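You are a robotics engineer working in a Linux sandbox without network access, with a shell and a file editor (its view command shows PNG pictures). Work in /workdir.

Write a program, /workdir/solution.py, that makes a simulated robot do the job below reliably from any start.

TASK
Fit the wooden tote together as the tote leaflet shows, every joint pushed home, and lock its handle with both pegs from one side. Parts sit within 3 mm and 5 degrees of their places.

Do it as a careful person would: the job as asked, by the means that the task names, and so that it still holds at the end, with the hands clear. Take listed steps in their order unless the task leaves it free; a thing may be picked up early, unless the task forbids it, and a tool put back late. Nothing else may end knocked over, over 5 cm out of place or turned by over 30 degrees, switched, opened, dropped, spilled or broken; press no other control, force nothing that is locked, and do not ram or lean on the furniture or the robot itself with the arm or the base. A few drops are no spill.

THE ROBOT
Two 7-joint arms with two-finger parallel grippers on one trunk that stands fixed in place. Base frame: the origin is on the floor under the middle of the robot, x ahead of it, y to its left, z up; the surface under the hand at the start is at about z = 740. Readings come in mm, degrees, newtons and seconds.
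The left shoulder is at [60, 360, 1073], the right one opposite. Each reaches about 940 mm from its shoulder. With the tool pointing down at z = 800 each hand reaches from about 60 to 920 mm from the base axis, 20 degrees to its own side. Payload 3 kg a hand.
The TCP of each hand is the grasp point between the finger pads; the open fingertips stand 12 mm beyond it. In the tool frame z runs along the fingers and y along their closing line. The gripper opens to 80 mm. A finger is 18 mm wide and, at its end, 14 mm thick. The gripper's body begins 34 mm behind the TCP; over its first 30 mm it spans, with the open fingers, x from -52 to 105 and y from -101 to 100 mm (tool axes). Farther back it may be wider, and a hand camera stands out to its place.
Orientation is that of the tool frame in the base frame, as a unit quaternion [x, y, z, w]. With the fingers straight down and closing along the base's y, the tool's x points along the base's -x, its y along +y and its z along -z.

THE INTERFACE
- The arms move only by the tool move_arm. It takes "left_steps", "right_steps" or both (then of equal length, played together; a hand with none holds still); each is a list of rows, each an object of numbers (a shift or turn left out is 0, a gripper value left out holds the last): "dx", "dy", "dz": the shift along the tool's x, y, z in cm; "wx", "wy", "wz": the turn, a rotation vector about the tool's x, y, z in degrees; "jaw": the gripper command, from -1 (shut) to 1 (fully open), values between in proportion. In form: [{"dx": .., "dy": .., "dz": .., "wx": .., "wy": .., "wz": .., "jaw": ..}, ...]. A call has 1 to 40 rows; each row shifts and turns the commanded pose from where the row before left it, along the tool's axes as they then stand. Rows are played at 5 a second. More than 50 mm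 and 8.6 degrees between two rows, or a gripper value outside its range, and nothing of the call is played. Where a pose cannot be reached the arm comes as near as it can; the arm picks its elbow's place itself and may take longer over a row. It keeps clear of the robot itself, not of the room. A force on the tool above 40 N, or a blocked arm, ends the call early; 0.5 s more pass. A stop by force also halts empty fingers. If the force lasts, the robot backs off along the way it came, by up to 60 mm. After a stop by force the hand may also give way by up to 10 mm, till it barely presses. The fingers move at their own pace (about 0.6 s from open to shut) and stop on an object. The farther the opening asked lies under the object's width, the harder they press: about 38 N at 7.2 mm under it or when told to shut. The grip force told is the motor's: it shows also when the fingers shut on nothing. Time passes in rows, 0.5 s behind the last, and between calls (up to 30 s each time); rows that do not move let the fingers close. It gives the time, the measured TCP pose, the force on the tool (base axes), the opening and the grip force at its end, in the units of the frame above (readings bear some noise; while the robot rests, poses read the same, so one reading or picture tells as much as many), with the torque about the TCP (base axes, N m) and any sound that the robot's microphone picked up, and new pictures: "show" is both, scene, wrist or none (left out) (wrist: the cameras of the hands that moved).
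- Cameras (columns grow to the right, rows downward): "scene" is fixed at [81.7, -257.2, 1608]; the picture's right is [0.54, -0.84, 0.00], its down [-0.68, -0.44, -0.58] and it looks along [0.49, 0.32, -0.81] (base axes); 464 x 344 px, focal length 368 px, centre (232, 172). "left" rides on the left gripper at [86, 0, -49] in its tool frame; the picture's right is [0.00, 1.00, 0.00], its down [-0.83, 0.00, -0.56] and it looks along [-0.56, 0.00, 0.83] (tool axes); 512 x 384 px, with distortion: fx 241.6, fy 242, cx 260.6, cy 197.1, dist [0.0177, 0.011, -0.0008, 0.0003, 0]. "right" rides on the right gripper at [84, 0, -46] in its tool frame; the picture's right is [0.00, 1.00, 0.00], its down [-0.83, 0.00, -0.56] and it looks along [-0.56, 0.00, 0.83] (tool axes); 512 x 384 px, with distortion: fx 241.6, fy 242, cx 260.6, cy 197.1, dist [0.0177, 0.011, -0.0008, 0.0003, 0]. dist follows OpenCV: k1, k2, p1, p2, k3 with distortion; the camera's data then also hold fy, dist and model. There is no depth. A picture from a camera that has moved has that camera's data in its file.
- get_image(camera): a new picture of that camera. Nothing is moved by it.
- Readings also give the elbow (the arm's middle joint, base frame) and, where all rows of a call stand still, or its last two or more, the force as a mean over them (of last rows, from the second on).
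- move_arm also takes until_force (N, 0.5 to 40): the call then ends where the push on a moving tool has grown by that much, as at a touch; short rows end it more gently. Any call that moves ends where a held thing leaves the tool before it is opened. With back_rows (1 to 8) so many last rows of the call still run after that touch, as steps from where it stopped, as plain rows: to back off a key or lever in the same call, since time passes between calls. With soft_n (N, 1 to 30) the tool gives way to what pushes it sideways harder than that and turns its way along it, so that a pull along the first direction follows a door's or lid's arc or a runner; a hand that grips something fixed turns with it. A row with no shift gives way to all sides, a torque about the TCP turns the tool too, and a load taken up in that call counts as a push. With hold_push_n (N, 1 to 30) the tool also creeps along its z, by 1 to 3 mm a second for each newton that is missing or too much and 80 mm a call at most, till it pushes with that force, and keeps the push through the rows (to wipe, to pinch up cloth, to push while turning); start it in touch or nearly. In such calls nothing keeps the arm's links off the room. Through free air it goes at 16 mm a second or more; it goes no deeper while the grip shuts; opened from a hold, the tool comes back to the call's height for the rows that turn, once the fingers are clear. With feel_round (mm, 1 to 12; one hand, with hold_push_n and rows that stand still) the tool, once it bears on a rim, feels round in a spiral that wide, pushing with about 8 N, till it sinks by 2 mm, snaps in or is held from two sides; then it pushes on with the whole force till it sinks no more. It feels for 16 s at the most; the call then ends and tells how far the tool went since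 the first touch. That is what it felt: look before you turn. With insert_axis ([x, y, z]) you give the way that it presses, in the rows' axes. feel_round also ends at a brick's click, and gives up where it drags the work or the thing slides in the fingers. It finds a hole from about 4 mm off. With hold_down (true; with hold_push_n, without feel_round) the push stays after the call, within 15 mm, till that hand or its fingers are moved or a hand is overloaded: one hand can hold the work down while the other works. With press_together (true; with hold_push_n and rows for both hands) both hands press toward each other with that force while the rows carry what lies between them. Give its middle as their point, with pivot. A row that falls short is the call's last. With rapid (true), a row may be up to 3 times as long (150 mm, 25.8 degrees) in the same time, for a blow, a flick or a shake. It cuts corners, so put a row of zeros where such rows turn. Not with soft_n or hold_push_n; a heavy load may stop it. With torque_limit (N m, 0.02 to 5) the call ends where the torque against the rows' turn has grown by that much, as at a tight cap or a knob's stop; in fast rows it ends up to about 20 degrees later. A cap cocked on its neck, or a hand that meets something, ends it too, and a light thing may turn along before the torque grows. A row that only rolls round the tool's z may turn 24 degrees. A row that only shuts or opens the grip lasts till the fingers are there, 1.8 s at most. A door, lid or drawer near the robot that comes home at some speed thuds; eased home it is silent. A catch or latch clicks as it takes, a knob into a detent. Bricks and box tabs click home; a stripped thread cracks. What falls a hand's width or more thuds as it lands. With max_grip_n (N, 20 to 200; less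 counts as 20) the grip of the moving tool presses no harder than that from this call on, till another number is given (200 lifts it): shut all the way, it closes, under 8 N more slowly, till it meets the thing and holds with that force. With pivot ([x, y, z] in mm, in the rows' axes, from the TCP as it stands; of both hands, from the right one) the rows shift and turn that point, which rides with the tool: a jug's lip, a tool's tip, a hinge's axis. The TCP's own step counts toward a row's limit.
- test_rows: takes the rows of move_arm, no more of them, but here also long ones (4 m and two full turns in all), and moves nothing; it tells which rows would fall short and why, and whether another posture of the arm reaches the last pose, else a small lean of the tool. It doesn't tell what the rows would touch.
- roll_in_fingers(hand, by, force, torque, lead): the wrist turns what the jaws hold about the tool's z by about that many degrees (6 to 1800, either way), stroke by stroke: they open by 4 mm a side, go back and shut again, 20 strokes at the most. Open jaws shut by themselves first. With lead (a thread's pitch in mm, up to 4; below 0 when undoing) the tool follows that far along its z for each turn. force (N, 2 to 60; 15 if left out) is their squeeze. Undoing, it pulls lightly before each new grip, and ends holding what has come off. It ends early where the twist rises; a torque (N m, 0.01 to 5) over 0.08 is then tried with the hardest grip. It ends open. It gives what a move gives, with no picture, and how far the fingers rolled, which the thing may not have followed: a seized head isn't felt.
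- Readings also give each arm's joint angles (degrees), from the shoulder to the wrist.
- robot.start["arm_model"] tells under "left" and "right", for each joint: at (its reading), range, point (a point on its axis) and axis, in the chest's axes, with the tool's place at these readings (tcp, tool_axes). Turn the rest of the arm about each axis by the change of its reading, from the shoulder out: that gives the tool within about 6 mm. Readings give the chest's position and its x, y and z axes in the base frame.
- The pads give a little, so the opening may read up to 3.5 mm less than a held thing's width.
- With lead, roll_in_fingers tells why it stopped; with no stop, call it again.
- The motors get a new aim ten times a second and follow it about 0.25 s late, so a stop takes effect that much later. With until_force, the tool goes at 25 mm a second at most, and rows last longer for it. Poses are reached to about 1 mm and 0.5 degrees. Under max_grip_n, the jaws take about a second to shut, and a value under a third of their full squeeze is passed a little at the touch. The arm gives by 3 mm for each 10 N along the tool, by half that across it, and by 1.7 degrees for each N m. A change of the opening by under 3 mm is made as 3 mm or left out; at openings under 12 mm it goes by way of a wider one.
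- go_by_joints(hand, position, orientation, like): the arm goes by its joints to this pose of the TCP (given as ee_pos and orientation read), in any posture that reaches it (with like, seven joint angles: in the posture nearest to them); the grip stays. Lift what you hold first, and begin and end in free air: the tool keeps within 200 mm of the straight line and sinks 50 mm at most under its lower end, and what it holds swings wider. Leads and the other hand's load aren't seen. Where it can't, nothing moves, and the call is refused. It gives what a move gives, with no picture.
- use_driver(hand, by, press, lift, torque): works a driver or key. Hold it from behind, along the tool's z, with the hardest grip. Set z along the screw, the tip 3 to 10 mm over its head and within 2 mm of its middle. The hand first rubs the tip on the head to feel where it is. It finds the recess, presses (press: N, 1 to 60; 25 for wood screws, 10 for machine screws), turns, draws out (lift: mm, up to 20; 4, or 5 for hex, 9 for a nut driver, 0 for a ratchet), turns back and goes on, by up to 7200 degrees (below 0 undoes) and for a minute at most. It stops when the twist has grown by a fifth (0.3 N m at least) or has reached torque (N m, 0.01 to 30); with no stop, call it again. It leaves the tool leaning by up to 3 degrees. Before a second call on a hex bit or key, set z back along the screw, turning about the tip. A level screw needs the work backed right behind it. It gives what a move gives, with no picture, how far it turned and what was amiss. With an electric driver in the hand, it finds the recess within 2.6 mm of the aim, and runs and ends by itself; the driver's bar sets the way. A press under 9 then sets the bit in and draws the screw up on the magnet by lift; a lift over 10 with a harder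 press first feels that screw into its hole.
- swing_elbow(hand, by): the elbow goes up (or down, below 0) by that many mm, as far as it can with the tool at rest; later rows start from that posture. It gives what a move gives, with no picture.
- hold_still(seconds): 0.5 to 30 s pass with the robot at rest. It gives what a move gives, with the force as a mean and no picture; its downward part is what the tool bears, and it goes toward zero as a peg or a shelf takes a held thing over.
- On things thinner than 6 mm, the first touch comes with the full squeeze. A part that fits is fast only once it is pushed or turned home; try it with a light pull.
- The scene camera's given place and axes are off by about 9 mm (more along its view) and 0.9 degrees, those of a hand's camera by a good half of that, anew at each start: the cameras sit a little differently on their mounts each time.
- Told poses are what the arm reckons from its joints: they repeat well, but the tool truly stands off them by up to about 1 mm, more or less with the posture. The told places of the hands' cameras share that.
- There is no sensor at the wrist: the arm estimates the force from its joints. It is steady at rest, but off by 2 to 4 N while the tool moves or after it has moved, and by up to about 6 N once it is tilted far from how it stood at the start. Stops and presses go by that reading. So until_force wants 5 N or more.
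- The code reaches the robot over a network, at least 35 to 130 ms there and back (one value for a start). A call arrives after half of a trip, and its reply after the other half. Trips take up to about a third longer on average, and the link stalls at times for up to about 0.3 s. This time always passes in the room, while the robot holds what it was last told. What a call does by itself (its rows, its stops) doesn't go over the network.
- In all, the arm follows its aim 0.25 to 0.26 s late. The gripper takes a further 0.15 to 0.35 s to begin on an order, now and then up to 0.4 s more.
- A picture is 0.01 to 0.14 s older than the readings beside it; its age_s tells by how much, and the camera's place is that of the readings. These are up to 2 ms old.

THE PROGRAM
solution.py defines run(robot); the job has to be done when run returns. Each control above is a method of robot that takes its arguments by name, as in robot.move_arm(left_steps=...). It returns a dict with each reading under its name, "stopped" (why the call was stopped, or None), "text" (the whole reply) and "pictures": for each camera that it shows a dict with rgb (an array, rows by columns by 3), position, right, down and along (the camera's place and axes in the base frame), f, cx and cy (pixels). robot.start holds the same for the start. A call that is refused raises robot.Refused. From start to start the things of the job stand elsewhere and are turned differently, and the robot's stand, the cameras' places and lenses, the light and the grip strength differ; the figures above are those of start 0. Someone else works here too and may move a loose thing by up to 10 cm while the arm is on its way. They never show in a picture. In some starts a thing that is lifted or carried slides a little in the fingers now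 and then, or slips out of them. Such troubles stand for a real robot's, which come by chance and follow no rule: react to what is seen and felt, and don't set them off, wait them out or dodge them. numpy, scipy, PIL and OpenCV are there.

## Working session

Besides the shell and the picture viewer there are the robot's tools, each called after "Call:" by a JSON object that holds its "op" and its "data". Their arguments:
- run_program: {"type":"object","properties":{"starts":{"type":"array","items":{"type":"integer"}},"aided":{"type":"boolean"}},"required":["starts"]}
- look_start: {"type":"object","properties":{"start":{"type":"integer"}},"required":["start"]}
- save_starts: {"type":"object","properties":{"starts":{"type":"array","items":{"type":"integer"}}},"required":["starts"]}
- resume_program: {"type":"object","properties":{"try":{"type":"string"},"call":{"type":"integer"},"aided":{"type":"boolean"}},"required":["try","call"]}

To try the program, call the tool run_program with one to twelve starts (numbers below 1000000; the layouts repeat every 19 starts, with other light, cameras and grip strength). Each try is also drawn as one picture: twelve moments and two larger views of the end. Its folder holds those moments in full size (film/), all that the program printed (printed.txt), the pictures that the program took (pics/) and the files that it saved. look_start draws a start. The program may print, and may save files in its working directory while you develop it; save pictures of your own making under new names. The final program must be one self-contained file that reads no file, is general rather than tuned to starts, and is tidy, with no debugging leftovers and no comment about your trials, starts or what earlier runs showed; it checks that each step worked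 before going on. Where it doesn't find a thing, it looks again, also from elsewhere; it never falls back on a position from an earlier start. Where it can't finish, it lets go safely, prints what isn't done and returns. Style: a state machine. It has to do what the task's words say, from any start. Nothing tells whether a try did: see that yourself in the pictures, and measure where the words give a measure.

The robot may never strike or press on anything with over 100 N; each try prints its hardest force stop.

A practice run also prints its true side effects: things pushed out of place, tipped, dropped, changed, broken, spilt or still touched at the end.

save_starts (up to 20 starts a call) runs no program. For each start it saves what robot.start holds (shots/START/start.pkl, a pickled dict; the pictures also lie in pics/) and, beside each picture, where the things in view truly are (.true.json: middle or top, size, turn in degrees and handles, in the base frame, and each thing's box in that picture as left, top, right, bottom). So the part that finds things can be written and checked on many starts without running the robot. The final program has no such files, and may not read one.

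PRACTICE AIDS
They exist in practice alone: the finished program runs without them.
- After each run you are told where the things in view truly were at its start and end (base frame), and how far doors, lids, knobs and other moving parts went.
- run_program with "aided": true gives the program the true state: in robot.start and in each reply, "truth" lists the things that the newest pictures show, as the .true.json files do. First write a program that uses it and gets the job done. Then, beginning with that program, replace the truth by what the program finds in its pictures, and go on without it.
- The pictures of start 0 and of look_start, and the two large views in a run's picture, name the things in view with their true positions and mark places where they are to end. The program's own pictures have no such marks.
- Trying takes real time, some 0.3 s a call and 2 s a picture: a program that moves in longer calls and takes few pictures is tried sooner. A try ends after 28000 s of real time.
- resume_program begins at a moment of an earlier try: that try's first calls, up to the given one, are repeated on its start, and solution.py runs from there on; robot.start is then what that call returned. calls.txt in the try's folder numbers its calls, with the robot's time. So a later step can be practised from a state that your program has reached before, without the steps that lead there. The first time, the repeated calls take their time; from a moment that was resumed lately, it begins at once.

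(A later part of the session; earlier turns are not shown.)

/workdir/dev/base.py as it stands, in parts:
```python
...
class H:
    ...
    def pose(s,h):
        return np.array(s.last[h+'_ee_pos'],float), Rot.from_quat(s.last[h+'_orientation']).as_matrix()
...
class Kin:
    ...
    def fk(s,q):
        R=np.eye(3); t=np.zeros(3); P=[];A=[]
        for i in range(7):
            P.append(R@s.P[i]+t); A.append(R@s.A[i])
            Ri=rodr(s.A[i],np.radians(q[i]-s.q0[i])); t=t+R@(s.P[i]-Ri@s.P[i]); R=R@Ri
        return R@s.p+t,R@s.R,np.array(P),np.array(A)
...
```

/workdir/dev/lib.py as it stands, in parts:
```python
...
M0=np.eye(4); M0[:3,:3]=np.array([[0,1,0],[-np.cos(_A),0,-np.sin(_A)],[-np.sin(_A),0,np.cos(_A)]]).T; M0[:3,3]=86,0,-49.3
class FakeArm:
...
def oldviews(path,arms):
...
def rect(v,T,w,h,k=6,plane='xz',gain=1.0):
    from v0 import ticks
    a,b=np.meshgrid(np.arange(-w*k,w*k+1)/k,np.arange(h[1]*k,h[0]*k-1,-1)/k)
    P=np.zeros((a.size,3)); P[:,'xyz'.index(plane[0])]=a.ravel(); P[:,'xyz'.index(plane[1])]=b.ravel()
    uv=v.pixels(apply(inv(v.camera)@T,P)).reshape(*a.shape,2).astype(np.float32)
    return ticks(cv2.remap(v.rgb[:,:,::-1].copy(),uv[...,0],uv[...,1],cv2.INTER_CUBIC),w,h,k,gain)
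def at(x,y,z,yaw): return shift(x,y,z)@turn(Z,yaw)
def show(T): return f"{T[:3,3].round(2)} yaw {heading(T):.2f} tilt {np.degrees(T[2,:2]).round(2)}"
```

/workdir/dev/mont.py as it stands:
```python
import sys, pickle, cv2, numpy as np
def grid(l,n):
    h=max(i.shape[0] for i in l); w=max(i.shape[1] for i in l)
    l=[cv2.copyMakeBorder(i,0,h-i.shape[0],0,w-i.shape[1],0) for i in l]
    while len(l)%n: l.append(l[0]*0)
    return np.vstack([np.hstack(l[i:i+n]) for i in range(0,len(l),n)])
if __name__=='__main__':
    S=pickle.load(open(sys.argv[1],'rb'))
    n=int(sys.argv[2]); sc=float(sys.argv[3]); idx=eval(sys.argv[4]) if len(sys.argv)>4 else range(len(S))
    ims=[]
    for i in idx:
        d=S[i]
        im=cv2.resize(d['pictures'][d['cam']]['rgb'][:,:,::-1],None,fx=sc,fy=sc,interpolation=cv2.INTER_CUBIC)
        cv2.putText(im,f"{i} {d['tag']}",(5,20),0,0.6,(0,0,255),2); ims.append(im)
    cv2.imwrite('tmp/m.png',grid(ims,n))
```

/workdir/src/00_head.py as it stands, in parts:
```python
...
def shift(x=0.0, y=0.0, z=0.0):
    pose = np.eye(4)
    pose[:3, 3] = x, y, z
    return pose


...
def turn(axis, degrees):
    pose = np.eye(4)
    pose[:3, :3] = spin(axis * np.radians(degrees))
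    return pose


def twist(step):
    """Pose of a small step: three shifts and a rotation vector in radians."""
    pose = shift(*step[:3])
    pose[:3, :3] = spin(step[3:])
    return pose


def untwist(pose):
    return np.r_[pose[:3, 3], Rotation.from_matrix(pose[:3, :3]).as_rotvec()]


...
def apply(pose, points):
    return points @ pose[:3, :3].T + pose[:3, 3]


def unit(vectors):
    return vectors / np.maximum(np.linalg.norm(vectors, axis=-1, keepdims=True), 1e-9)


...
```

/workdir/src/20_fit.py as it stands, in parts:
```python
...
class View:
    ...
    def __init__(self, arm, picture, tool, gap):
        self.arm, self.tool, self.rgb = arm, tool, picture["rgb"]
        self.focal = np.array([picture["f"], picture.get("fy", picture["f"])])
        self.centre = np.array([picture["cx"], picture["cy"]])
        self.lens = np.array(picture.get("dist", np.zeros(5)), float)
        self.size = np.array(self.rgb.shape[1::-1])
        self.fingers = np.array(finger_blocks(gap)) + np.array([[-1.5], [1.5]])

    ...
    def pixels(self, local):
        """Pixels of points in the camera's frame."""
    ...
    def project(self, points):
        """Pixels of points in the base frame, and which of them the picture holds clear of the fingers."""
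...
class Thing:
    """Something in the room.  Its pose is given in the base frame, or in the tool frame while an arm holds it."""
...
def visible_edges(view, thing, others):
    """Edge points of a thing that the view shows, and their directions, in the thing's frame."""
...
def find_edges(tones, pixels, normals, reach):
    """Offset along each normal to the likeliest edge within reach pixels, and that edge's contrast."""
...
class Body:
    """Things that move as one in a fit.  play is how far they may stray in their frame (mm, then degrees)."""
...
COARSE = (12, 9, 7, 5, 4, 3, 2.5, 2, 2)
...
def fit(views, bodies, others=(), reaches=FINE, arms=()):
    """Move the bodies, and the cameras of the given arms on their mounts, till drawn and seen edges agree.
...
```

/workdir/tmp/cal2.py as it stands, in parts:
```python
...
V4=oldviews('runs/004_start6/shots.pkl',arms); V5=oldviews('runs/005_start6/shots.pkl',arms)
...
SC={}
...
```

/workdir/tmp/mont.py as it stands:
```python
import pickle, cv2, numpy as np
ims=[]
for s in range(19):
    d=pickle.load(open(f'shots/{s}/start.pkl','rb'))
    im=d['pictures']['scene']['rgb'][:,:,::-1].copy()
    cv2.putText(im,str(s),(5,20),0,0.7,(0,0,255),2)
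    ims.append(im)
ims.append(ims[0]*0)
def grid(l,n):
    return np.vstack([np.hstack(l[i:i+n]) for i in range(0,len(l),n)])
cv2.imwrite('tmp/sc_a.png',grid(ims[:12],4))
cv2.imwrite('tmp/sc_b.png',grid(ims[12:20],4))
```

Call:
{"op": "run_program", "data": {"starts": [6,0,4], "aided": true}}

```text
start 6: the program ran to its end; ended at 89 s after 74 calls; force stops 0; side effects: none; picture: runs/006_start6/film.png
truly, at the start (base frame, mm): tote floor middle [584.0, 42.0, 749.0], turned 123.0 degrees; tote end middle [582.0, 455.0, 819.0], turned 0.0 degrees; tote side middle [668.0, -197.0, 788.0], turned -86.0 degrees; tote divider middle [582.0, 351.0, 788.0], turned 0.0 degrees; locking peg middle [498.0, -183.0, 760.0], turned 103.0 degrees; tote end middle [582.0, 403.0, 819.0], turned 0.0 degrees; tote side middle [720.0, -194.0, 788.0], turned -86.0 degrees; tote divider middle [583.0, 301.0, 788.0], turned 0.0 degrees; locking peg middle [510.0, -231.0, 760.0], turned 103.0 degrees; tote lid middle [779.0, 177.0, 756.0], turned 2.0 degrees; tote handle middle [790.0, -91.0, 755.0], turned -91.0 degrees; long board stand middle [582.0, 378.0, 758.0], turned -90.0 degrees; peg rest middle [507.0, -207.0, 750.0], turned -77.0 degrees; tote leaflet middle [941.0, 110.0, 873.0], turned -90.0 degrees; wing nut middle [559.0, -430.0, 752.0], turned 110.0 degrees; wing nut middle [559.0, -505.0, 752.0], turned 110.0 degrees
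truly, at the end (base frame, mm): tote floor middle [584.0, 42.0, 749.0], turned 123.0 degrees; tote end middle [582.0, 455.0, 819.0], turned 0.0 degrees; tote side middle [668.0, -197.0, 788.0], turned -86.0 degrees; tote divider middle [582.0, 351.0, 788.0], turned 0.0 degrees; locking peg middle [498.0, -183.0, 760.0], turned 103.0 degrees; tote end middle [582.0, 403.0, 819.0], turned 0.0 degrees; tote side middle [720.0, -194.0, 788.0], turned -86.0 degrees; tote divider middle [583.0, 301.0, 788.0], turned 0.0 degrees; locking peg middle [510.0, -231.0, 760.0], turned 103.0 degrees; tote lid middle [779.0, 177.0, 756.0], turned 2.0 degrees; tote handle middle [790.0, -91.0, 755.0], turned -91.0 degrees; tote leaflet middle [941.0, 110.0, 873.0], turned -90.0 degrees; long board stand middle [582.0, 378.0, 758.0], turned -90.0 degrees; peg rest middle [507.0, -207.0, 750.0], turned -77.0 degrees; wing nut middle [559.0, -430.0, 752.0], turned 110.0 degrees; wing nut middle [559.0, -505.0, 752.0], turned 110.0 degrees
one 2.3
jgo right [ 668.  -251.   945.6] ik 0.0 [ 10.2  20.    0.  111.   -0.3  49.1 -79.6] got [9.3, 20.1, 1.0, 110.6, -0.8, 49.5, -79.4] err [0.1 0.4 0.3] [-0.06  0.16  0.16] None 2.7
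jgo right [ 450 -330 1080] ik 0.0 [  4.4 -28.1   0.  145.5   0.   62.6   4.4] got [4.1, -28.0, 0.3, 145.4, 0.0, 62.8, 4.5] err [-0.4 -0.3 -0.3] [-0.11  0.23 -0.23] None 2.8
jgo left [542.4  42.  999.1] ik 0.01 [ 31.2  16.   -0.  106.2   7.8  70.2  27.7] got [30.9, 15.9, 0.2, 106.4, 7.9, 70.0, 27.7] err [ 0.3  0.9 -0. ] [-0.21 -0.01  0.14] None 2.8
jgo left [595.3  35.5 933.8] ik 0.01 [31.1 37.   0.  82.5  0.4 84.8  0.9] got [29.0, 36.9, 2.6, 82.7, -1.0, 84.8, 1.8] err [-0.2  0.9  0. ] [ 0.09 -0.01  0.09] None 1.6
jgo left [589.7  74.4 901.6] ik 0.01 [ 29.1  22.3   0.  114.5  -5.7  44.7 -66.8] got [29.2, 22.2, -0.1, 114.5, -5.5, 44.6, -66.9] err [ 0.3 -0.3  0.8] [-0.2  -0.1  -0.07] None 3.3
jgo left [558.3  37.5 900. ] ik 0.0 [ 32.9  20.8  -0.  117.5   0.3  41.9  42.7] got [33.0, 20.8, 0.0, 117.5, -0.1, 41.8, 43.0] err [-0.  -0.1  0.2] [ 0.16 -0.25 -0.02] None 3.5
jgo left [577.4  48.6 900. ] ik 0.0 [ 3.110e+01  2.230e+01  0.000e+00  1.151e+02 -1.000e-01  4.290e+01
 -1.390e+01] got [30.0, 22.3, 1.2, 115.1, -0.8, 42.8, -13.5] err [-0.  -0.2 -0.1] [-0.03 -0.12 -0.03] None 2.2
jgo left [531.9 132.3 923.6] ik 0.05 [ 25.3   6.   -0.  138.2  13.2  27.6 -46. ] got [23.4, 6.0, 1.9, 138.2, 12.6, 27.5, -45.4] err [-0.3 -0.7  0.3] [ 0.08 -0.03  0.13] None 1.6
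jgo left [594.3  54.3 900. ] ik 0.0 [ 31.4  23.5   0.  113.5 -13.7  42.3 -88.5] got [29.9, 23.6, 1.5, 113.4, -14.4, 42.6, -88.1] err [ 0.2 -0.2 -0.2] [ 0.04  0.17 -0.04] None 1.9
jgo left [603.7  34.8 900. ] ik 0.03 [30.  36.8 -0.  88.1  3.4 74.1  8.5] got [30.7, 36.8, -0.8, 88.1, 3.8, 74.0, 8.3] err [ 0.  -0.1  0.3] [ 0.21 -0.12 -0.02] None 3.2
jgo left [ 464.6  110.9 1039.9] ik 0.0 [ 31.6 -10.1  -0.  134.9   0.   55.5   1.6] got [31.1, -10.2, 0.5, 135.0, 0.2, 55.4, 1.6] err [-0.5  0.3 -0.2] [-0.07 -0.    0.2 ] None 2.2
jgo left [697. 177. 955.] ik 0.0 [16.  26.6  0.  98.9  0.1 54.7 16. ] got [16.1, 26.9, -0.1, 98.4, 0.3, 55.2, 15.6] err [ 0.9 -0.2 -0. ] [-0.    0.31 -0.23] None 2.0
jgo left [744.3 218.4 913.6] ik 0.0 [ 11.8  36.    0.   90.   -0.2  54.2 -38.2] got [11.7, 35.9, 0.0, 90.3, 0.0, 53.8, -38.4] err [-0.3 -0.2  0. ] [-0.2  -0.17 -0.05] None 2.2
jgo left [779.  231.  913.6] ik 0.02 [ 10.3  42.    0.   79.8  -0.3  58.3 -79.6] got [9.1, 42.2, 1.5, 79.4, -1.3, 58.7, -79.2] err [ 0.1 -0.  -0.1] [-0.1   0.16 -0.08] None 1.8

start 0: the program ran to its end; ended at 86 s after 74 calls; force stops 0; side effects: none; picture: runs/006_start0/film.png
truly, at the start (base frame, mm): tote floor middle [545.0, 138.0, 749.0], turned -162.0 degrees; tote end middle [641.0, 558.0, 819.0], turned -26.0 degrees; tote side middle [651.0, -138.0, 788.0], turned -87.0 degrees; tote divider middle [595.0, 465.0, 788.0], turned -26.0 degrees; locking peg middle [466.0, -100.0, 760.0], turned 88.0 degrees; tote end middle [618.0, 511.0, 819.0], turned -26.0 degrees; tote side middle [703.0, -136.0, 788.0], turned -87.0 degrees; tote divider middle [572.0, 420.0, 788.0], turned -26.0 degrees; locking peg middle [465.0, -149.0, 760.0], turned 88.0 degrees; tote lid middle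 [759.0, 242.0, 756.0], turned 6.0 degrees; tote handle middle [776.0, -18.0, 755.0], turned 90.0 degrees; wing nut middle [559.0, -380.0, 752.0], turned 110.0 degrees; round spacer middle [632.0, -385.0, 750.0], turned 90.0 degrees; round spacer middle [702.0, -385.0, 750.0], turned 90.0 degrees; short board stand middle [677.0, -137.0, 758.0], turned 3.0 degrees; wing nut middle [559.0, -455.0, 752.0], turned 110.0 degrees
truly, at the end (base frame, mm): tote floor middle [545.0, 138.0, 749.0], turned -162.0 degrees; tote end middle [641.0, 558.0, 819.0], turned -26.0 degrees; tote side middle [651.0, -138.0, 788.0], turned -87.0 degrees; tote divider middle [595.0, 465.0, 788.0], turned -26.0 degrees; locking peg middle [466.0, -100.0, 760.0], turned 88.0 degrees; tote end middle [618.0, 511.0, 819.0], turned -26.0 degrees; tote side middle [703.0, -136.0, 788.0], turned -87.0 degrees; tote divider middle [572.0, 420.0, 788.0], turned -26.0 degrees; locking peg middle [465.0, -149.0, 760.0], turned 88.0 degrees; tote lid middle [759.0, 242.0, 756.0], turned 6.0 degrees; tote handle middle [776.0, -18.0, 755.0], turned 90.0 degrees; tote leaflet middle [945.0, 178.0, 873.0], turned -92.0 degrees; long board stand middle [607.0, 489.0, 758.0], turned -116.0 degrees; wing nut middle [559.0, -380.0, 752.0], turned 110.0 degrees; wing nut middle [559.0, -455.0, 752.0], turned 110.0 degrees; round spacer middle [632.0, -385.0, 750.0], turned 90.0 degrees
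 651.  -192.   945.6] ik 0.02 [ 15.9  19.5   0.  111.6  -0.3  48.9 -73.9] got [13.9, 19.6, 2.1, 111.5, -1.2, 49.2, -73.2] err [0.1 0.3 0.3] [-0.06  0.16 -0.  ] None 2.0
jgo right [ 450 -330 1080] ik 0.0 [  4.4 -28.   -0.  145.5  -0.   62.5   4.4] got [4.1, -28.2, 0.2, 145.5, 0.2, 62.5, 4.5] err [0.2 0.3 0.7] [ 0.11 -0.23 -0.34] None 2.7
jgo left [503.4 138.  999.1] ik 0.0 [ 24.6   3.1  -0.  123.7   6.4  66.3  21.3] got [21.0, 3.2, 3.7, 123.6, 6.2, 66.4, 21.5] err [ 0.1 -0.3 -0.4] [-0.01  0.1  -0.11] None 1.7
jgo left [556.3 131.5 933.8] ik 0.0 [ 25.4  22.8   0.  105.6  -2.   75.8  -3.7] got [24.3, 23.0, 1.2, 105.4, -2.4, 75.9, -3.5] err [ 0.5 -0.7 -0.3] [ 0.05 -0.   -0.13] None 1.7
jgo left [550.7 170.4 901.6] ik 0.01 [ 21.9  11.5   0.  131.3  -6.7  38.2 -72.8] got [20.4, 11.4, 1.5, 131.4, -7.6, 38.2, -72.3] err [0.2 0.2 0.5] [ 0.2  -0.21 -0.23] None 2.5
jgo left [519.3 133.5 900. ] ik 0.0 [ 26.2   9.6  -0.  134.7   0.3  35.9  36. ] got [27.4, 9.7, -1.1, 134.6, 0.3, 36.0, 35.9] err [ 0.4 -0.4 -0.3] [ 0.14 -0.02 -0.13] None 3.4
jgo left [538.4 144.6 900. ] ik 0.0 [ 24.2  11.3   0.  132.2  -0.2  36.8 -20.6] got [23.7, 11.4, 0.6, 132.0, -0.3, 37.1, -20.5] err [ 0.1  0.  -0.1] [ 0.1   0.2  -0.03] None 2.2
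jgo left [492.9 228.3 923.6] ik 0.06 [ 16.4  -4.   -0.  150.7  16.8  26.4 -58.2] got [16.7, -4.1, -0.3, 150.9, 17.1, 26.2, -58.7] err [-0.4  0.1 -0.1] [-0.13 -0.2  -0.18] None 1.8
jgo left [555.3 150.3 900. ] ik 0.0 [ 24.3  12.5   0.  131.1 -15.7  34.9 -92.9] got [20.6, 12.5, 3.7, 131.0, -17.1, 35.4, -92.3] err [-0.5  0.1 -0.3] [ 0.16  0.23 -0.24] None 1.6
jgo left [564.7 130.8 900. ] ik 0.02 [ 24.   24.   -0.  109.5   1.5  65.8   3.2] got [23.7, 23.8, 0.3, 109.6, 1.4, 65.6, 3.1] err [-0.6  0.3  0.1] [-0.15 -0.06 -0.07] None 3.2
jgo left [ 425.6  206.9 1039.9] ik 0.02 [ 22.7 -24.3  -0.  148.5  -0.   56.   -7.2] got [22.5, -24.2, 0.2, 148.4, 0.2, 56.2, -7.4] err [-0.3  0.1 -0.1] [-0.01  0.22 -0.02] None 2.2
jgo left [677. 242. 955.] ik 0.01 [ 1.080e+01  2.100e+01 -0.000e+00  1.078e+02  1.000e-01  5.150e+01
  1.080e+01] got [11.5, 20.9, -0.7, 107.9, 0.5, 51.3, 10.4] err [-0.2  0.1 -0.2] [-0.11 -0.03  0.  ] None 2.1
jgo left [724.3 283.4 913.6] ik 0.0 [  6.6  30.9   0.   98.7  -0.2  50.6 -43.2] got [6.3, 30.9, 0.2, 98.8, 0.0, 50.6, -43.6] err [ 0.2  0.7 -0.8] [-0.21  0.09 -0.16] None 2.1
jgo left [759.  296.  913.6] ik 0.02 [  5.3  36.5   0.   89.3  -0.3  54.3 -84.5] got [5.5, 36.6, -0.3, 89.1, 0.0, 54.4, -84.8] err [ 0.6 -0.2  0.2] [-0.02  0.08 -0.16] None 1.9

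start 4: the program ran to its end; ended at 88 s after 74 calls; force stops 0; side effects: none; picture: runs/006_start4/film.png
truly, at the start (base frame, mm): tote floor middle [561.0, 33.0, 749.0], turned -47.0 degrees; tote end middle [586.0, 491.0, 819.0], turned 0.0 degrees; tote side middle [650.0, -221.0, 788.0], turned -91.0 degrees; tote divider middle [586.0, 387.0, 788.0], turned 0.0 degrees; locking peg middle [555.0, -185.0, 760.0], turned 79.0 degrees; tote end middle [586.0, 439.0, 819.0], turned 0.0 degrees; tote side middle [702.0, -222.0, 788.0], turned -91.0 degrees; tote divider middle [585.0, 337.0, 788.0], turned 0.0 degrees; locking peg middle [546.0, -233.0, 760.0], turned 79.0 degrees; tote lid middle [742.0, 276.0, 756.0], turned -13.0 degrees; tote handle middle [798.0, -22.0, 755.0], turned -88.0 degrees; wing nut middle [559.0, -430.0, 752.0], turned 110.0 degrees; round spacer middle [632.0, -435.0, 750.0], turned 90.0 degrees; peg rest middle [554.0, -210.0, 750.0], turned -101.0 degrees; wing nut middle [559.0, -505.0, 752.0], turned 110.0 degrees; short board stand middle [676.0, -222.0, 758.0], turned -1.0 degrees
truly, at the end (base frame, mm): tote floor middle [561.0, 33.0, 749.0], turned -47.0 degrees; tote end middle [586.0, 491.0, 819.0], turned 0.0 degrees; tote side middle [650.0, -221.0, 788.0], turned -91.0 degrees; tote divider middle [586.0, 387.0, 788.0], turned 0.0 degrees; locking peg middle [555.0, -185.0, 760.0], turned 79.0 degrees; tote end middle [586.0, 439.0, 819.0], turned 0.0 degrees; tote side middle [702.0, -222.0, 788.0], turned -91.0 degrees; tote divider middle [585.0, 337.0, 788.0], turned 0.0 degrees; locking peg middle [546.0, -233.0, 760.0], turned 79.0 degrees; tote lid middle [742.0, 276.0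, 756.0], turned -13.0 degrees; tote handle middle [798.0, -22.0, 755.0], turned -88.0 degrees; long board stand middle [586.0, 414.0, 758.0], turned -90.0 degrees; tote leaflet middle [944.0, 130.0, 873.0], turned -90.0 degrees; wing nut middle [559.0, -430.0, 752.0], turned 110.0 degrees; peg rest middle [554.0, -210.0, 750.0], turned -101.0 degrees; wing nut middle [559.0, -505.0, 752.0], turned 110.0 degrees
-275.   945.6] ik 0.02 [  8.2  16.6   0.  116.   -0.4  47.4 -81.5] got [5.7, 16.6, 2.7, 116.1, -1.5, 47.4, -80.9] err [-0.4 -0.1  0.3] [-0.06  0.    0.16] None 1.9
jgo right [ 450 -330 1080] ik 0.0 [  4.4 -28.1   0.  145.5  -0.   62.6   4.4] got [4.2, -28.1, 0.3, 145.6, -0.2, 62.5, 4.5] err [-0.2 -0.5 -0.1] [-0.34 -0.11 -0.11] None 2.9
jgo left [519.4  33.  999.1] ik 0.01 [ 33.1  13.5  -0.  109.8   8.3  68.9  29.3] got [31.3, 13.4, 1.9, 110.1, 7.9, 68.5, 29.2] err [0.2 0.4 0.1] [-0.14 -0.12 -0.21] None 2.8
jgo left [572.3  26.5 933.8] ik 0.01 [32.7 34.   0.  87.4  1.1 82.8  2.3] got [32.5, 34.0, 0.3, 87.4, 0.8, 83.0, 2.2] err [0.  0.7 0.3] [ 0.06  0.14 -0.26] None 1.6
jgo left [566.7  65.4 901.6] ik 0.01 [ 31.   20.1   0.  118.   -5.8  43.6 -64.8] got [29.9, 20.1, 1.1, 117.9, -6.6, 43.8, -64.3] err [ 0.2 -0.1  0.2] [0.14 0.03 0.01] None 3.2
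jgo left [535.3  28.5 900. ] ik 0.0 [ 34.9  18.8  -0.  120.7   0.3  40.7  44.7] got [35.3, 18.9, -0.5, 120.4, 0.2, 41.0, 44.9] err [ 0.7  0.  -0.1] [ 0.25 -0.01  0.1 ] None 3.5
jgo left [554.4  39.6 900. ] ik 0.0 [ 3.300e+01  2.020e+01  0.000e+00  1.185e+02 -1.000e-01  4.160e+01
 -1.200e+01] got [33.0, 20.2, -0.1, 118.5, -0.1, 41.5, -12.0] err [ 0.3  0.2 -0.2] [-0.03 -0.12 -0.03] None 2.3
jgo left [508.9 123.3 923.6] ik 0.0 [ 27.5   3.6  -0.  141.5  13.   26.4 -43.8] got [23.6, 3.6, 3.8, 141.5, 12.7, 26.4, -43.8] err [-0.4  0.5  0.4] [-0.11  0.07 -0.14] None 1.7
jgo left [571.3  45.3 900. ] ik 0.0 [ 33.3  21.5   0.  116.8 -13.9  41.5 -86.3] got [30.1, 21.6, 3.3, 116.6, -15.5, 42.0, -85.5] err [-0.2 -0.6  0.2] [-0.    0.29 -0.3 ] None 1.9
jgo left [580.7  25.8 900. ] ik 0.03 [31.6 34.1 -0.  92.8  4.  72.1  9.7] got [31.6, 34.3, 0.0, 92.5, 3.9, 72.3, 9.8] err [ 0.2 -0.  -0.3] [0.13 0.12 0.01] None 3.2
jgo left [ 441.6  101.9 1039.9] ik 0.04 [ 34.1 -12.6   0.  137.5   0.   55.4   4.1] got [32.4, -12.6, 1.7, 137.4, 0.3, 55.4, 3.9] err [ 0.1 -0.1  0.4] [ 0.12 -0.17 -0.02] None 2.2
jgo left [660. 276. 955.] ik 0.0 [8.000e+00 1.750e+01 0.000e+00 1.131e+02 1.000e-01 4.970e+01 7.900e+00] got [8.1, 17.5, -0.1, 113.0, 0.0, 49.8, 8.0] err [ 0.2  0.2 -0.2] [ 0.11  0.08 -0.  ] None 1.9
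jgo left [707.3 317.4 913.6] ik 0.0 [  3.8  27.6   0.  104.1  -0.2  48.5 -46. ] got [2.6, 27.6, 1.4, 104.2, -1.2, 48.1, -45.6] err [ 0.4 -0.4 -0.2] [ 0.06 -0.16 -0.16] None 2.2
jgo left [742.  330.  913.6] ik 0.02 [  2.6  33.1   0.   95.   -0.3  51.9 -87.2] got [1.5, 33.2, 1.2, 94.8, -1.3, 52.2, -86.7] err [ 0.1  0.4 -0.1] [ 0.14  0.24 -0.08] None 1.9
```

```bash
cd /workdir; ls runs; grep -h REFUSED runs/00[678]*/printed.txt | head
```

```text
002_start1
003_start6
004_start6
005_start6
006_start0
006_start4
006_start6
```

```bash
cd /workdir; cat > tmp/cal3.py <<'E'
import sys; sys.path.insert(0,'dev')
from lib import *
from base import Kin
from scipy.optimize import least_squares
def scene(T):
    out={}
    for n,k,dz in(('tote floor','floor',9),('tote end','end',-59),('tote side','side',-28),('tote divider','divider',-28),('tote lid','lid',-10)):
        for i,t in enumerate(T[n]): out[k+str(i)]=Thing(k,at(*(np.array(t['centre'])+[0,0,dz]),t['yaw']))
    return out
for s in (6,0,4):
    arms={h:FakeArm(h) for h in HANDS}
    V=oldviews(f'runs/006_start{s}/shots.pkl',arms); start=pickle.load(open(f'shots/{s}/start.pkl','rb'))
    for h in HANDS:
        vs=[v for v in V if v.arm is arms[h]]; T=scene(V[0].d['truth0']); K=Kin(start,h)
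        B=[Body([t],(0.5,0.5,0.01,0.01,0.01,0.3)) for t in T.values()]
        fit(vs,B,T.values(),(16,16,14,12,12,9,7,7,5),[arms[h]])
        B=[Body([t],(5,5,0.01,0.01,0.01,3)) for t in T.values()]
        fit(vs,B,T.values(),COARSE,[arms[h]])
        print(s,h,'mount',untwist(inv(M0)@arms[h].mount)*[1,1,1,1e3,1e3,1e3],'floor',show(T['floor0'].pose),V[0].d['truth0']['tote floor'][0]['centre'],round(B[0].match,2))
        obs=[]
        for v in vs:
            # per view refit for correspondences
            keep={k:t.pose.copy() for k,t in T.items()}
            b=Body(list(T.values()),(3,3,3,1,1,1),T['floor0'].pose); fit([v],[b],(),FINE)
            tones=v.tones(); q=v.d['last'][h+'_joint angles']; pp,RR,P,A=K.fk(np.array(q))
            for j,(k,t) in enumerate(T.items()):
                Pt,W=visible_edges(v,t,T.values())
                if len(Pt)<5: continue
                uv=v.project(apply(t.pose,Pt))[0]; n=unit(v.project(apply(t.pose,Pt+W))[0]-uv)[:,::-1]*(-1,1)
                off,c=find_edges(tones,uv,n,2); ok=(c>6)&(abs(off)<1); ok[::2]=False
                obs.append((v,j,Pt[ok],(uv+off[:,None]*n)[ok],n[ok],P,A))
            for k,t in T.items(): t.pose=keep[k]
        things=list(T.values()); m0=arms[h].mount.copy()
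        for name,mask in(('mount',[1,0,0,0]),('+lens',[1,1,0,0]),('+joints',[1,0,1,0]),('+both',[1,1,1,0]),('+z/tilt',[1,0,0,1])):
            def f(x):
                out=[]; m=m0@twist(x[:6]*[1,1,1,1e-3,1e-3,1e-3]); L=x[6:10]*mask[1]; dq=x[10:17]*mask[2]*1e-3; zt=x[17:20]*mask[3]
                for v,j,Pt,q,n,P,A in obs:
                    d=x[20+3*j:23+3*j]; Tw=things[j].pose@twist(np.r_[d[0],d[1],0,0,0,d[2]*1e-3])
                    E=twist(np.r_[np.cross(A,-P).T@dq+[0,0,zt[0]],A.T@dq])@shift(600,0,740)@twist(np.r_[0,0,0,zt[1:]*1e-3,0])@shift(-600,0,-740)
                    loc=apply(inv(E@v.tool@m)@Tw,Pt); uv=v.pixels(loc); r2=((loc[:,:2]/loc[:,2:])**2).sum(1)
                    uv=(uv-v.centre)*(1+L[0]*1e-3+L[3]*1e-3*r2[:,None])+v.centre+L[1:3]
                    out.append(((uv-q)*n).sum(1))
                return np.concatenate(out+[x[6:20]/10,x[20:]/100])
            r=least_squares(f,np.zeros(20+3*len(things)),loss='soft_l1',f_scale=0.3,max_nfev=8)
            print('   ',name,'mad %.3f'%np.median(abs(r.fun)),r.x[:6],r.x[6:10] if mask[1] else '',r.x[10:17] if mask[2] else '',r.x[17:20] if mask[3] else '','floor',apply(things[0].pose,np.r_[r.x[20:22],0]))
E
python3 tmp/cal3.py
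```

```text
6 left mount [ 3.23 -3.61  3.12  1.   -5.14 -3.05] floor [583.56  41.48 757.99] yaw 123.52 tilt [ 0.01 -0.01] [584.0, 42.0, 749.0] 0.96
    mount mad 0.182 [ 0.05  0.02  0.03  0.09 -0.18  0.02]    floor [583.58  41.48 757.99]
    +lens mad 0.164 [-0.09 -0.09 -0.14  1.01 -1.33  0.2 ] [-0.03 -0.49 -0.35  1.82]   floor [583.57  41.52 757.99]
    +joints mad 0.170 [-0.26  0.5  -0.66  0.8   1.74 -3.07]  [-1.1   2.11  1.19 -1.31  0.06 -0.7  -3.27]  floor [583.77  41.18 757.99]
    +both mad 0.160 [-0.34  0.32 -0.8   0.66  0.95 -3.13] [ 0.2  -0.36 -0.11  1.9 ] [-1.13  1.72  0.53 -1.02  0.02 -0.39 -3.45]  floor [583.9   41.7  757.99]
    +z/tilt mad 0.164 [-0.14  0.24 -0.46 -0.06  0.56  0.16]   [-0.39 -1.12  3.06] floor [583.62  41.49 757.99]
6 right mount [ 1.84 -3.98 12.79 -5.04 -1.3   0.64] floor [582.38  43.18 758.01] yaw 123.66 tilt [ 0.02 -0.  ] [584.0, 42.0, 749.0] 0.92
    mount mad 0.306 [-0.02  0.12  0.03  0.3   0.07 -0.06]    floor [582.4   43.23 758.01]
    +lens mad 0.306 [-0.28  0.07  0.25  1.93 -0.68  0.21] [ 0.03 -0.42 -0.52 -1.57]   floor [582.47  43.23 758.01]
    +joints mad 0.191 [-0.22  0.78 -1.66 -0.19  0.24  4.17]  [ 1.2   4.32 -1.78 -1.95 -3.8  -0.81  0.94]  floor [583.22  41.95 758.01]
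    +both mad 0.189 [-0.36  0.68 -1.48  0.47 -0.13  4.2 ] [-0.22 -0.26 -0.23  0.  ] [ 2.82  3.87 -1.54 -1.5  -3.83 -0.95  1.15]  floor [582.45  42.9  758.01]
    +z/tilt mad 0.279 [-0.25  0.48 -1.15 -0.88  0.58  0.55]   [-1.34 -3.03  1.31] floor [582.48  43.21 758.01]
0 left mount [ 1.31 -1.49  3.93 -4.75  4.52  1.4 ] floor [545.16 138.15 757.99] yaw -161.63 tilt [-0.   -0.01] [545.0, 138.0, 749.0] 0.96
    mount mad 0.173 [ 0.04 -0.01  0.02  0.01 -0.16 -0.05]    floor [545.15 138.16 757.99]
    +lens mad 0.157 [-0.14 -0.12 -0.23  0.35 -1.52  0.21] [ 0.33 -0.56 -0.18  1.81]   floor [545.09 138.19 757.99]
    +joints mad 0.149 [-0.01  0.59 -0.76  0.86  0.27 -1.18]  [-0.02  2.83 -0.26 -1.68  0.78 -0.96 -0.49]  floor [545.6  137.94 757.99]
    +both mad 0.142 [-0.16  0.59 -1.22  0.04 -1.44  0.12] [ 0.89 -0.55  0.17  1.78] [ 0.47  3.13 -0.75 -1.96  0.93 -0.55  0.73]  floor [545.48 137.98 757.99]
    +z/tilt mad 0.160 [-0.21  0.39 -0.56  0.29  0.91  0.2 ]   [-0.41 -1.85  1.85] floor [545.15 138.16 757.99]
0 right mount [  6.24  -2.81 -12.43   3.24   6.01  -7.18] floor [545.49 138.25 757.99] yaw -161.55 tilt [-0.01 -0.  ] [545.0, 138.0, 749.0] 0.96
    mount mad 0.182 [ 0.08  0.01  0.01  0.05 -0.2  -0.01]    floor [545.48 138.26 757.99]
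    +lens mad 0.176 [-0.2  -0.04  0.52  1.9  -1.28  0.3 ] [-1.9  -0.55 -0.54  0.31]   floor [545.48 138.29 757.99]
    +joints mad 0.176 [ 0.04  0.41 -0.64  0.15 -0.   -0.4 ]  [ 0.04  2.66 -0.24 -2.77 -0.14  1.28  0.21]  floor [545.68 138.21 757.99]
    +both mad 0.165 [-0.24  0.4  -0.45  0.69 -0.69 -0.39] [-1.13 -0.47 -0.17  1.19] [ 0.22  2.55 -0.17 -2.57 -0.11  1.32  0.54]  floor [545.51 138.3  757.99]
    +z/tilt mad 0.174 [ 0.04 -0.33  0.21 -0.68 -0.16 -0.15]   [ 0.34 -1.12  2.16] floor [545.44 138.23 757.99]
4 left mount [ 8.   -2.77  2.77 -2.32  1.34  6.52] floor [561.2   32.08 757.99] yaw -47.11 tilt [ 0.01 -0.  ] [561.0, 33.0, 749.0] 0.97
    mount mad 0.179 [-0.01 -0.01  0.01 -0.    0.04 -0.08]    floor [561.2   32.08 757.99]
    +lens mad 0.162 [-0.27 -0.04 -0.03  0.59 -0.84  0.04] [ 0.09 -0.55 -0.17  0.58]   floor [561.2   32.12 757.99]
    +joints mad 0.157 [-0.04  0.11  0.26  0.9   0.18 -0.1 ]  [-0.8   0.92  2.24 -2.39  0.1   1.12 -0.59]  floor [561.22  30.82 757.99]
    +both mad 0.143 [-0.36 -0.01 -0.05  0.84 -0.1  -0.45] [ 1.7  -0.49 -0.14 -0.4 ] [-0.19  1.03  1.45 -2.67  0.25  1.64 -1.16]  floor [561.26  31.   757.99]
    +z/tilt mad 0.164 [-0.13 -0.27  0.66  0.39  0.4   0.3 ]   [ 0.86 -1.01  1.38] floor [561.18  32.08 757.99]
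4 right mount [ 7.36  2.7   7.65 -4.39 -0.72 11.13] floor [561.2   32.67 758.  ] yaw -47.03 tilt [-0.  0.] [561.0, 33.0, 749.0] 0.96
    mount mad 0.232 [ 0.02  0.02  0.    0.08 -0.02 -0.13]    floor [561.2   32.67 758.  ]
    +lens mad 0.215 [-0.13 -0.17 -0.22  2.36 -0.1  -0.07] [ 1.71 -0.09 -0.85 -0.41]   floor [561.3   32.63 758.  ]
    +joints mad 0.206 [-0.75  0.64 -1.11  0.61  4.92 -6.61]  [-0.12  4.26  0.2  -3.87 -0.73  0.84  8.49]  floor [561.7   32.84 758.  ]
    +both mad 0.197 [-0.71  0.48 -1.37  0.75  3.59 -5.04] [ 1.76 -0.16 -0.22  0.28] [ 0.44  3.85  0.46 -3.52 -0.69  1.05  6.64]  floor [561.29  33.18 758.  ]
    +z/tilt mad 0.221 [-0.15 -0.13 -0.15 -0.73  0.49 -0.05]   [-0.17 -2.07  1.36] floor [561.22  32.66 758.  ]
```

```bash
cd /workdir; sed -i 's/self.centre = np.array(\[picture\["cx"\], picture\["cy"\]\])/self.centre = np.array([picture["cx"], picture["cy"]]) - 0.5/' src/20_fit.py
cat > tmp/r2.py <<'E'
import sys; sys.path.insert(0,'tmp')
from cal2 import *
arms['right'].mount=arms['right'].mount@shift(0.4,0.8,-1.2)
T=SC['right']; ims=[]
def refit(v,names,T):
    b=Body([T[n] for n in names],(4,4,1,.3,.3,2)); fit([v],[b],T.values(),COARSE); print(names,show(b.frame),b.match)
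refit(V4[17],['p1'],T); refit(V4[17],['p2'],T)
ims.append(rect(V4[17],T['p1'].pose@shift(24,0,0),48,(-18,18),10,'xy',1.3))
refit(V4[17],['rest'],T); print('peg in rest',show(inv(T['rest'].pose)@T['p1'].pose),show(inv(T['rest'].pose)@T['p2'].pose))
refit(V4[18],['p2'],T)
ims.append(rect(V4[18],T['p2'].pose@shift(24,0,0)@turn(X,-45),48,(-18,18),10,'xz',1.3))
refit(V4[20],['handle'],T)
ims.append(rect(V4[20],T['handle'].pose@shift(-100,-9,0),48,(-22,28),10,'xz',1.5))
ims.append(rect(V4[20],T['handle'].pose@shift(-100,0,15),48,(-22,28),10,'xy',1.2))
refit(V4[13],['s1'],T)
ims.append(rect(V4[13],T['s1'].pose@shift(70,-6,0),68,(-6,62),7,'xz',1.3))
T=SC['left']; refit(V4[6],['lid'],T)
ims.append(rect(V4[6],T['lid'].pose,48,(-10,38),10,'yz',1.5))
cv2.imwrite('tmp/m.png',np.vstack([grid(ims[i:i+2],2)[:,:1900] for i in(0,2,4)]))
E
python3 tmp/r2.py | tail -8
```

```text
['p1'] [ 474.3  -186.22  760.55] yaw 14.03 tilt [ 0.06 -0.  ] 0.7551020408163265
['p2'] [ 486.09 -234.96  760.32] yaw 12.90 tilt [0.06 0.  ] 0.7575757575757576
['rest'] [ 507.22 -204.08  741.47] yaw 13.38 tilt [ 0.   -0.02] 1.0
peg in rest [-27.88  24.99  19.09] yaw 0.65 tilt [0.06 0.02] [-27.7  -25.15  18.83] yaw -0.48 tilt [0.05 0.02]
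['p2'] [ 485.2  -235.05  759.77] yaw 12.75 tilt [0.04 0.  ] 0.8784791506253756
['handle'] [790.01 -89.48 756.02] yaw -91.30 tilt [-0.26  0.21] 0.6793661406545928
['s1'] [ 668.02 -195.78  761.35] yaw -86.22 tilt [0.02 0.21] 0.9218810468266254
['lid'] [779.44 176.9  746.31] yaw 1.83 tilt [0.16 0.02] 0.8846153846153846
```

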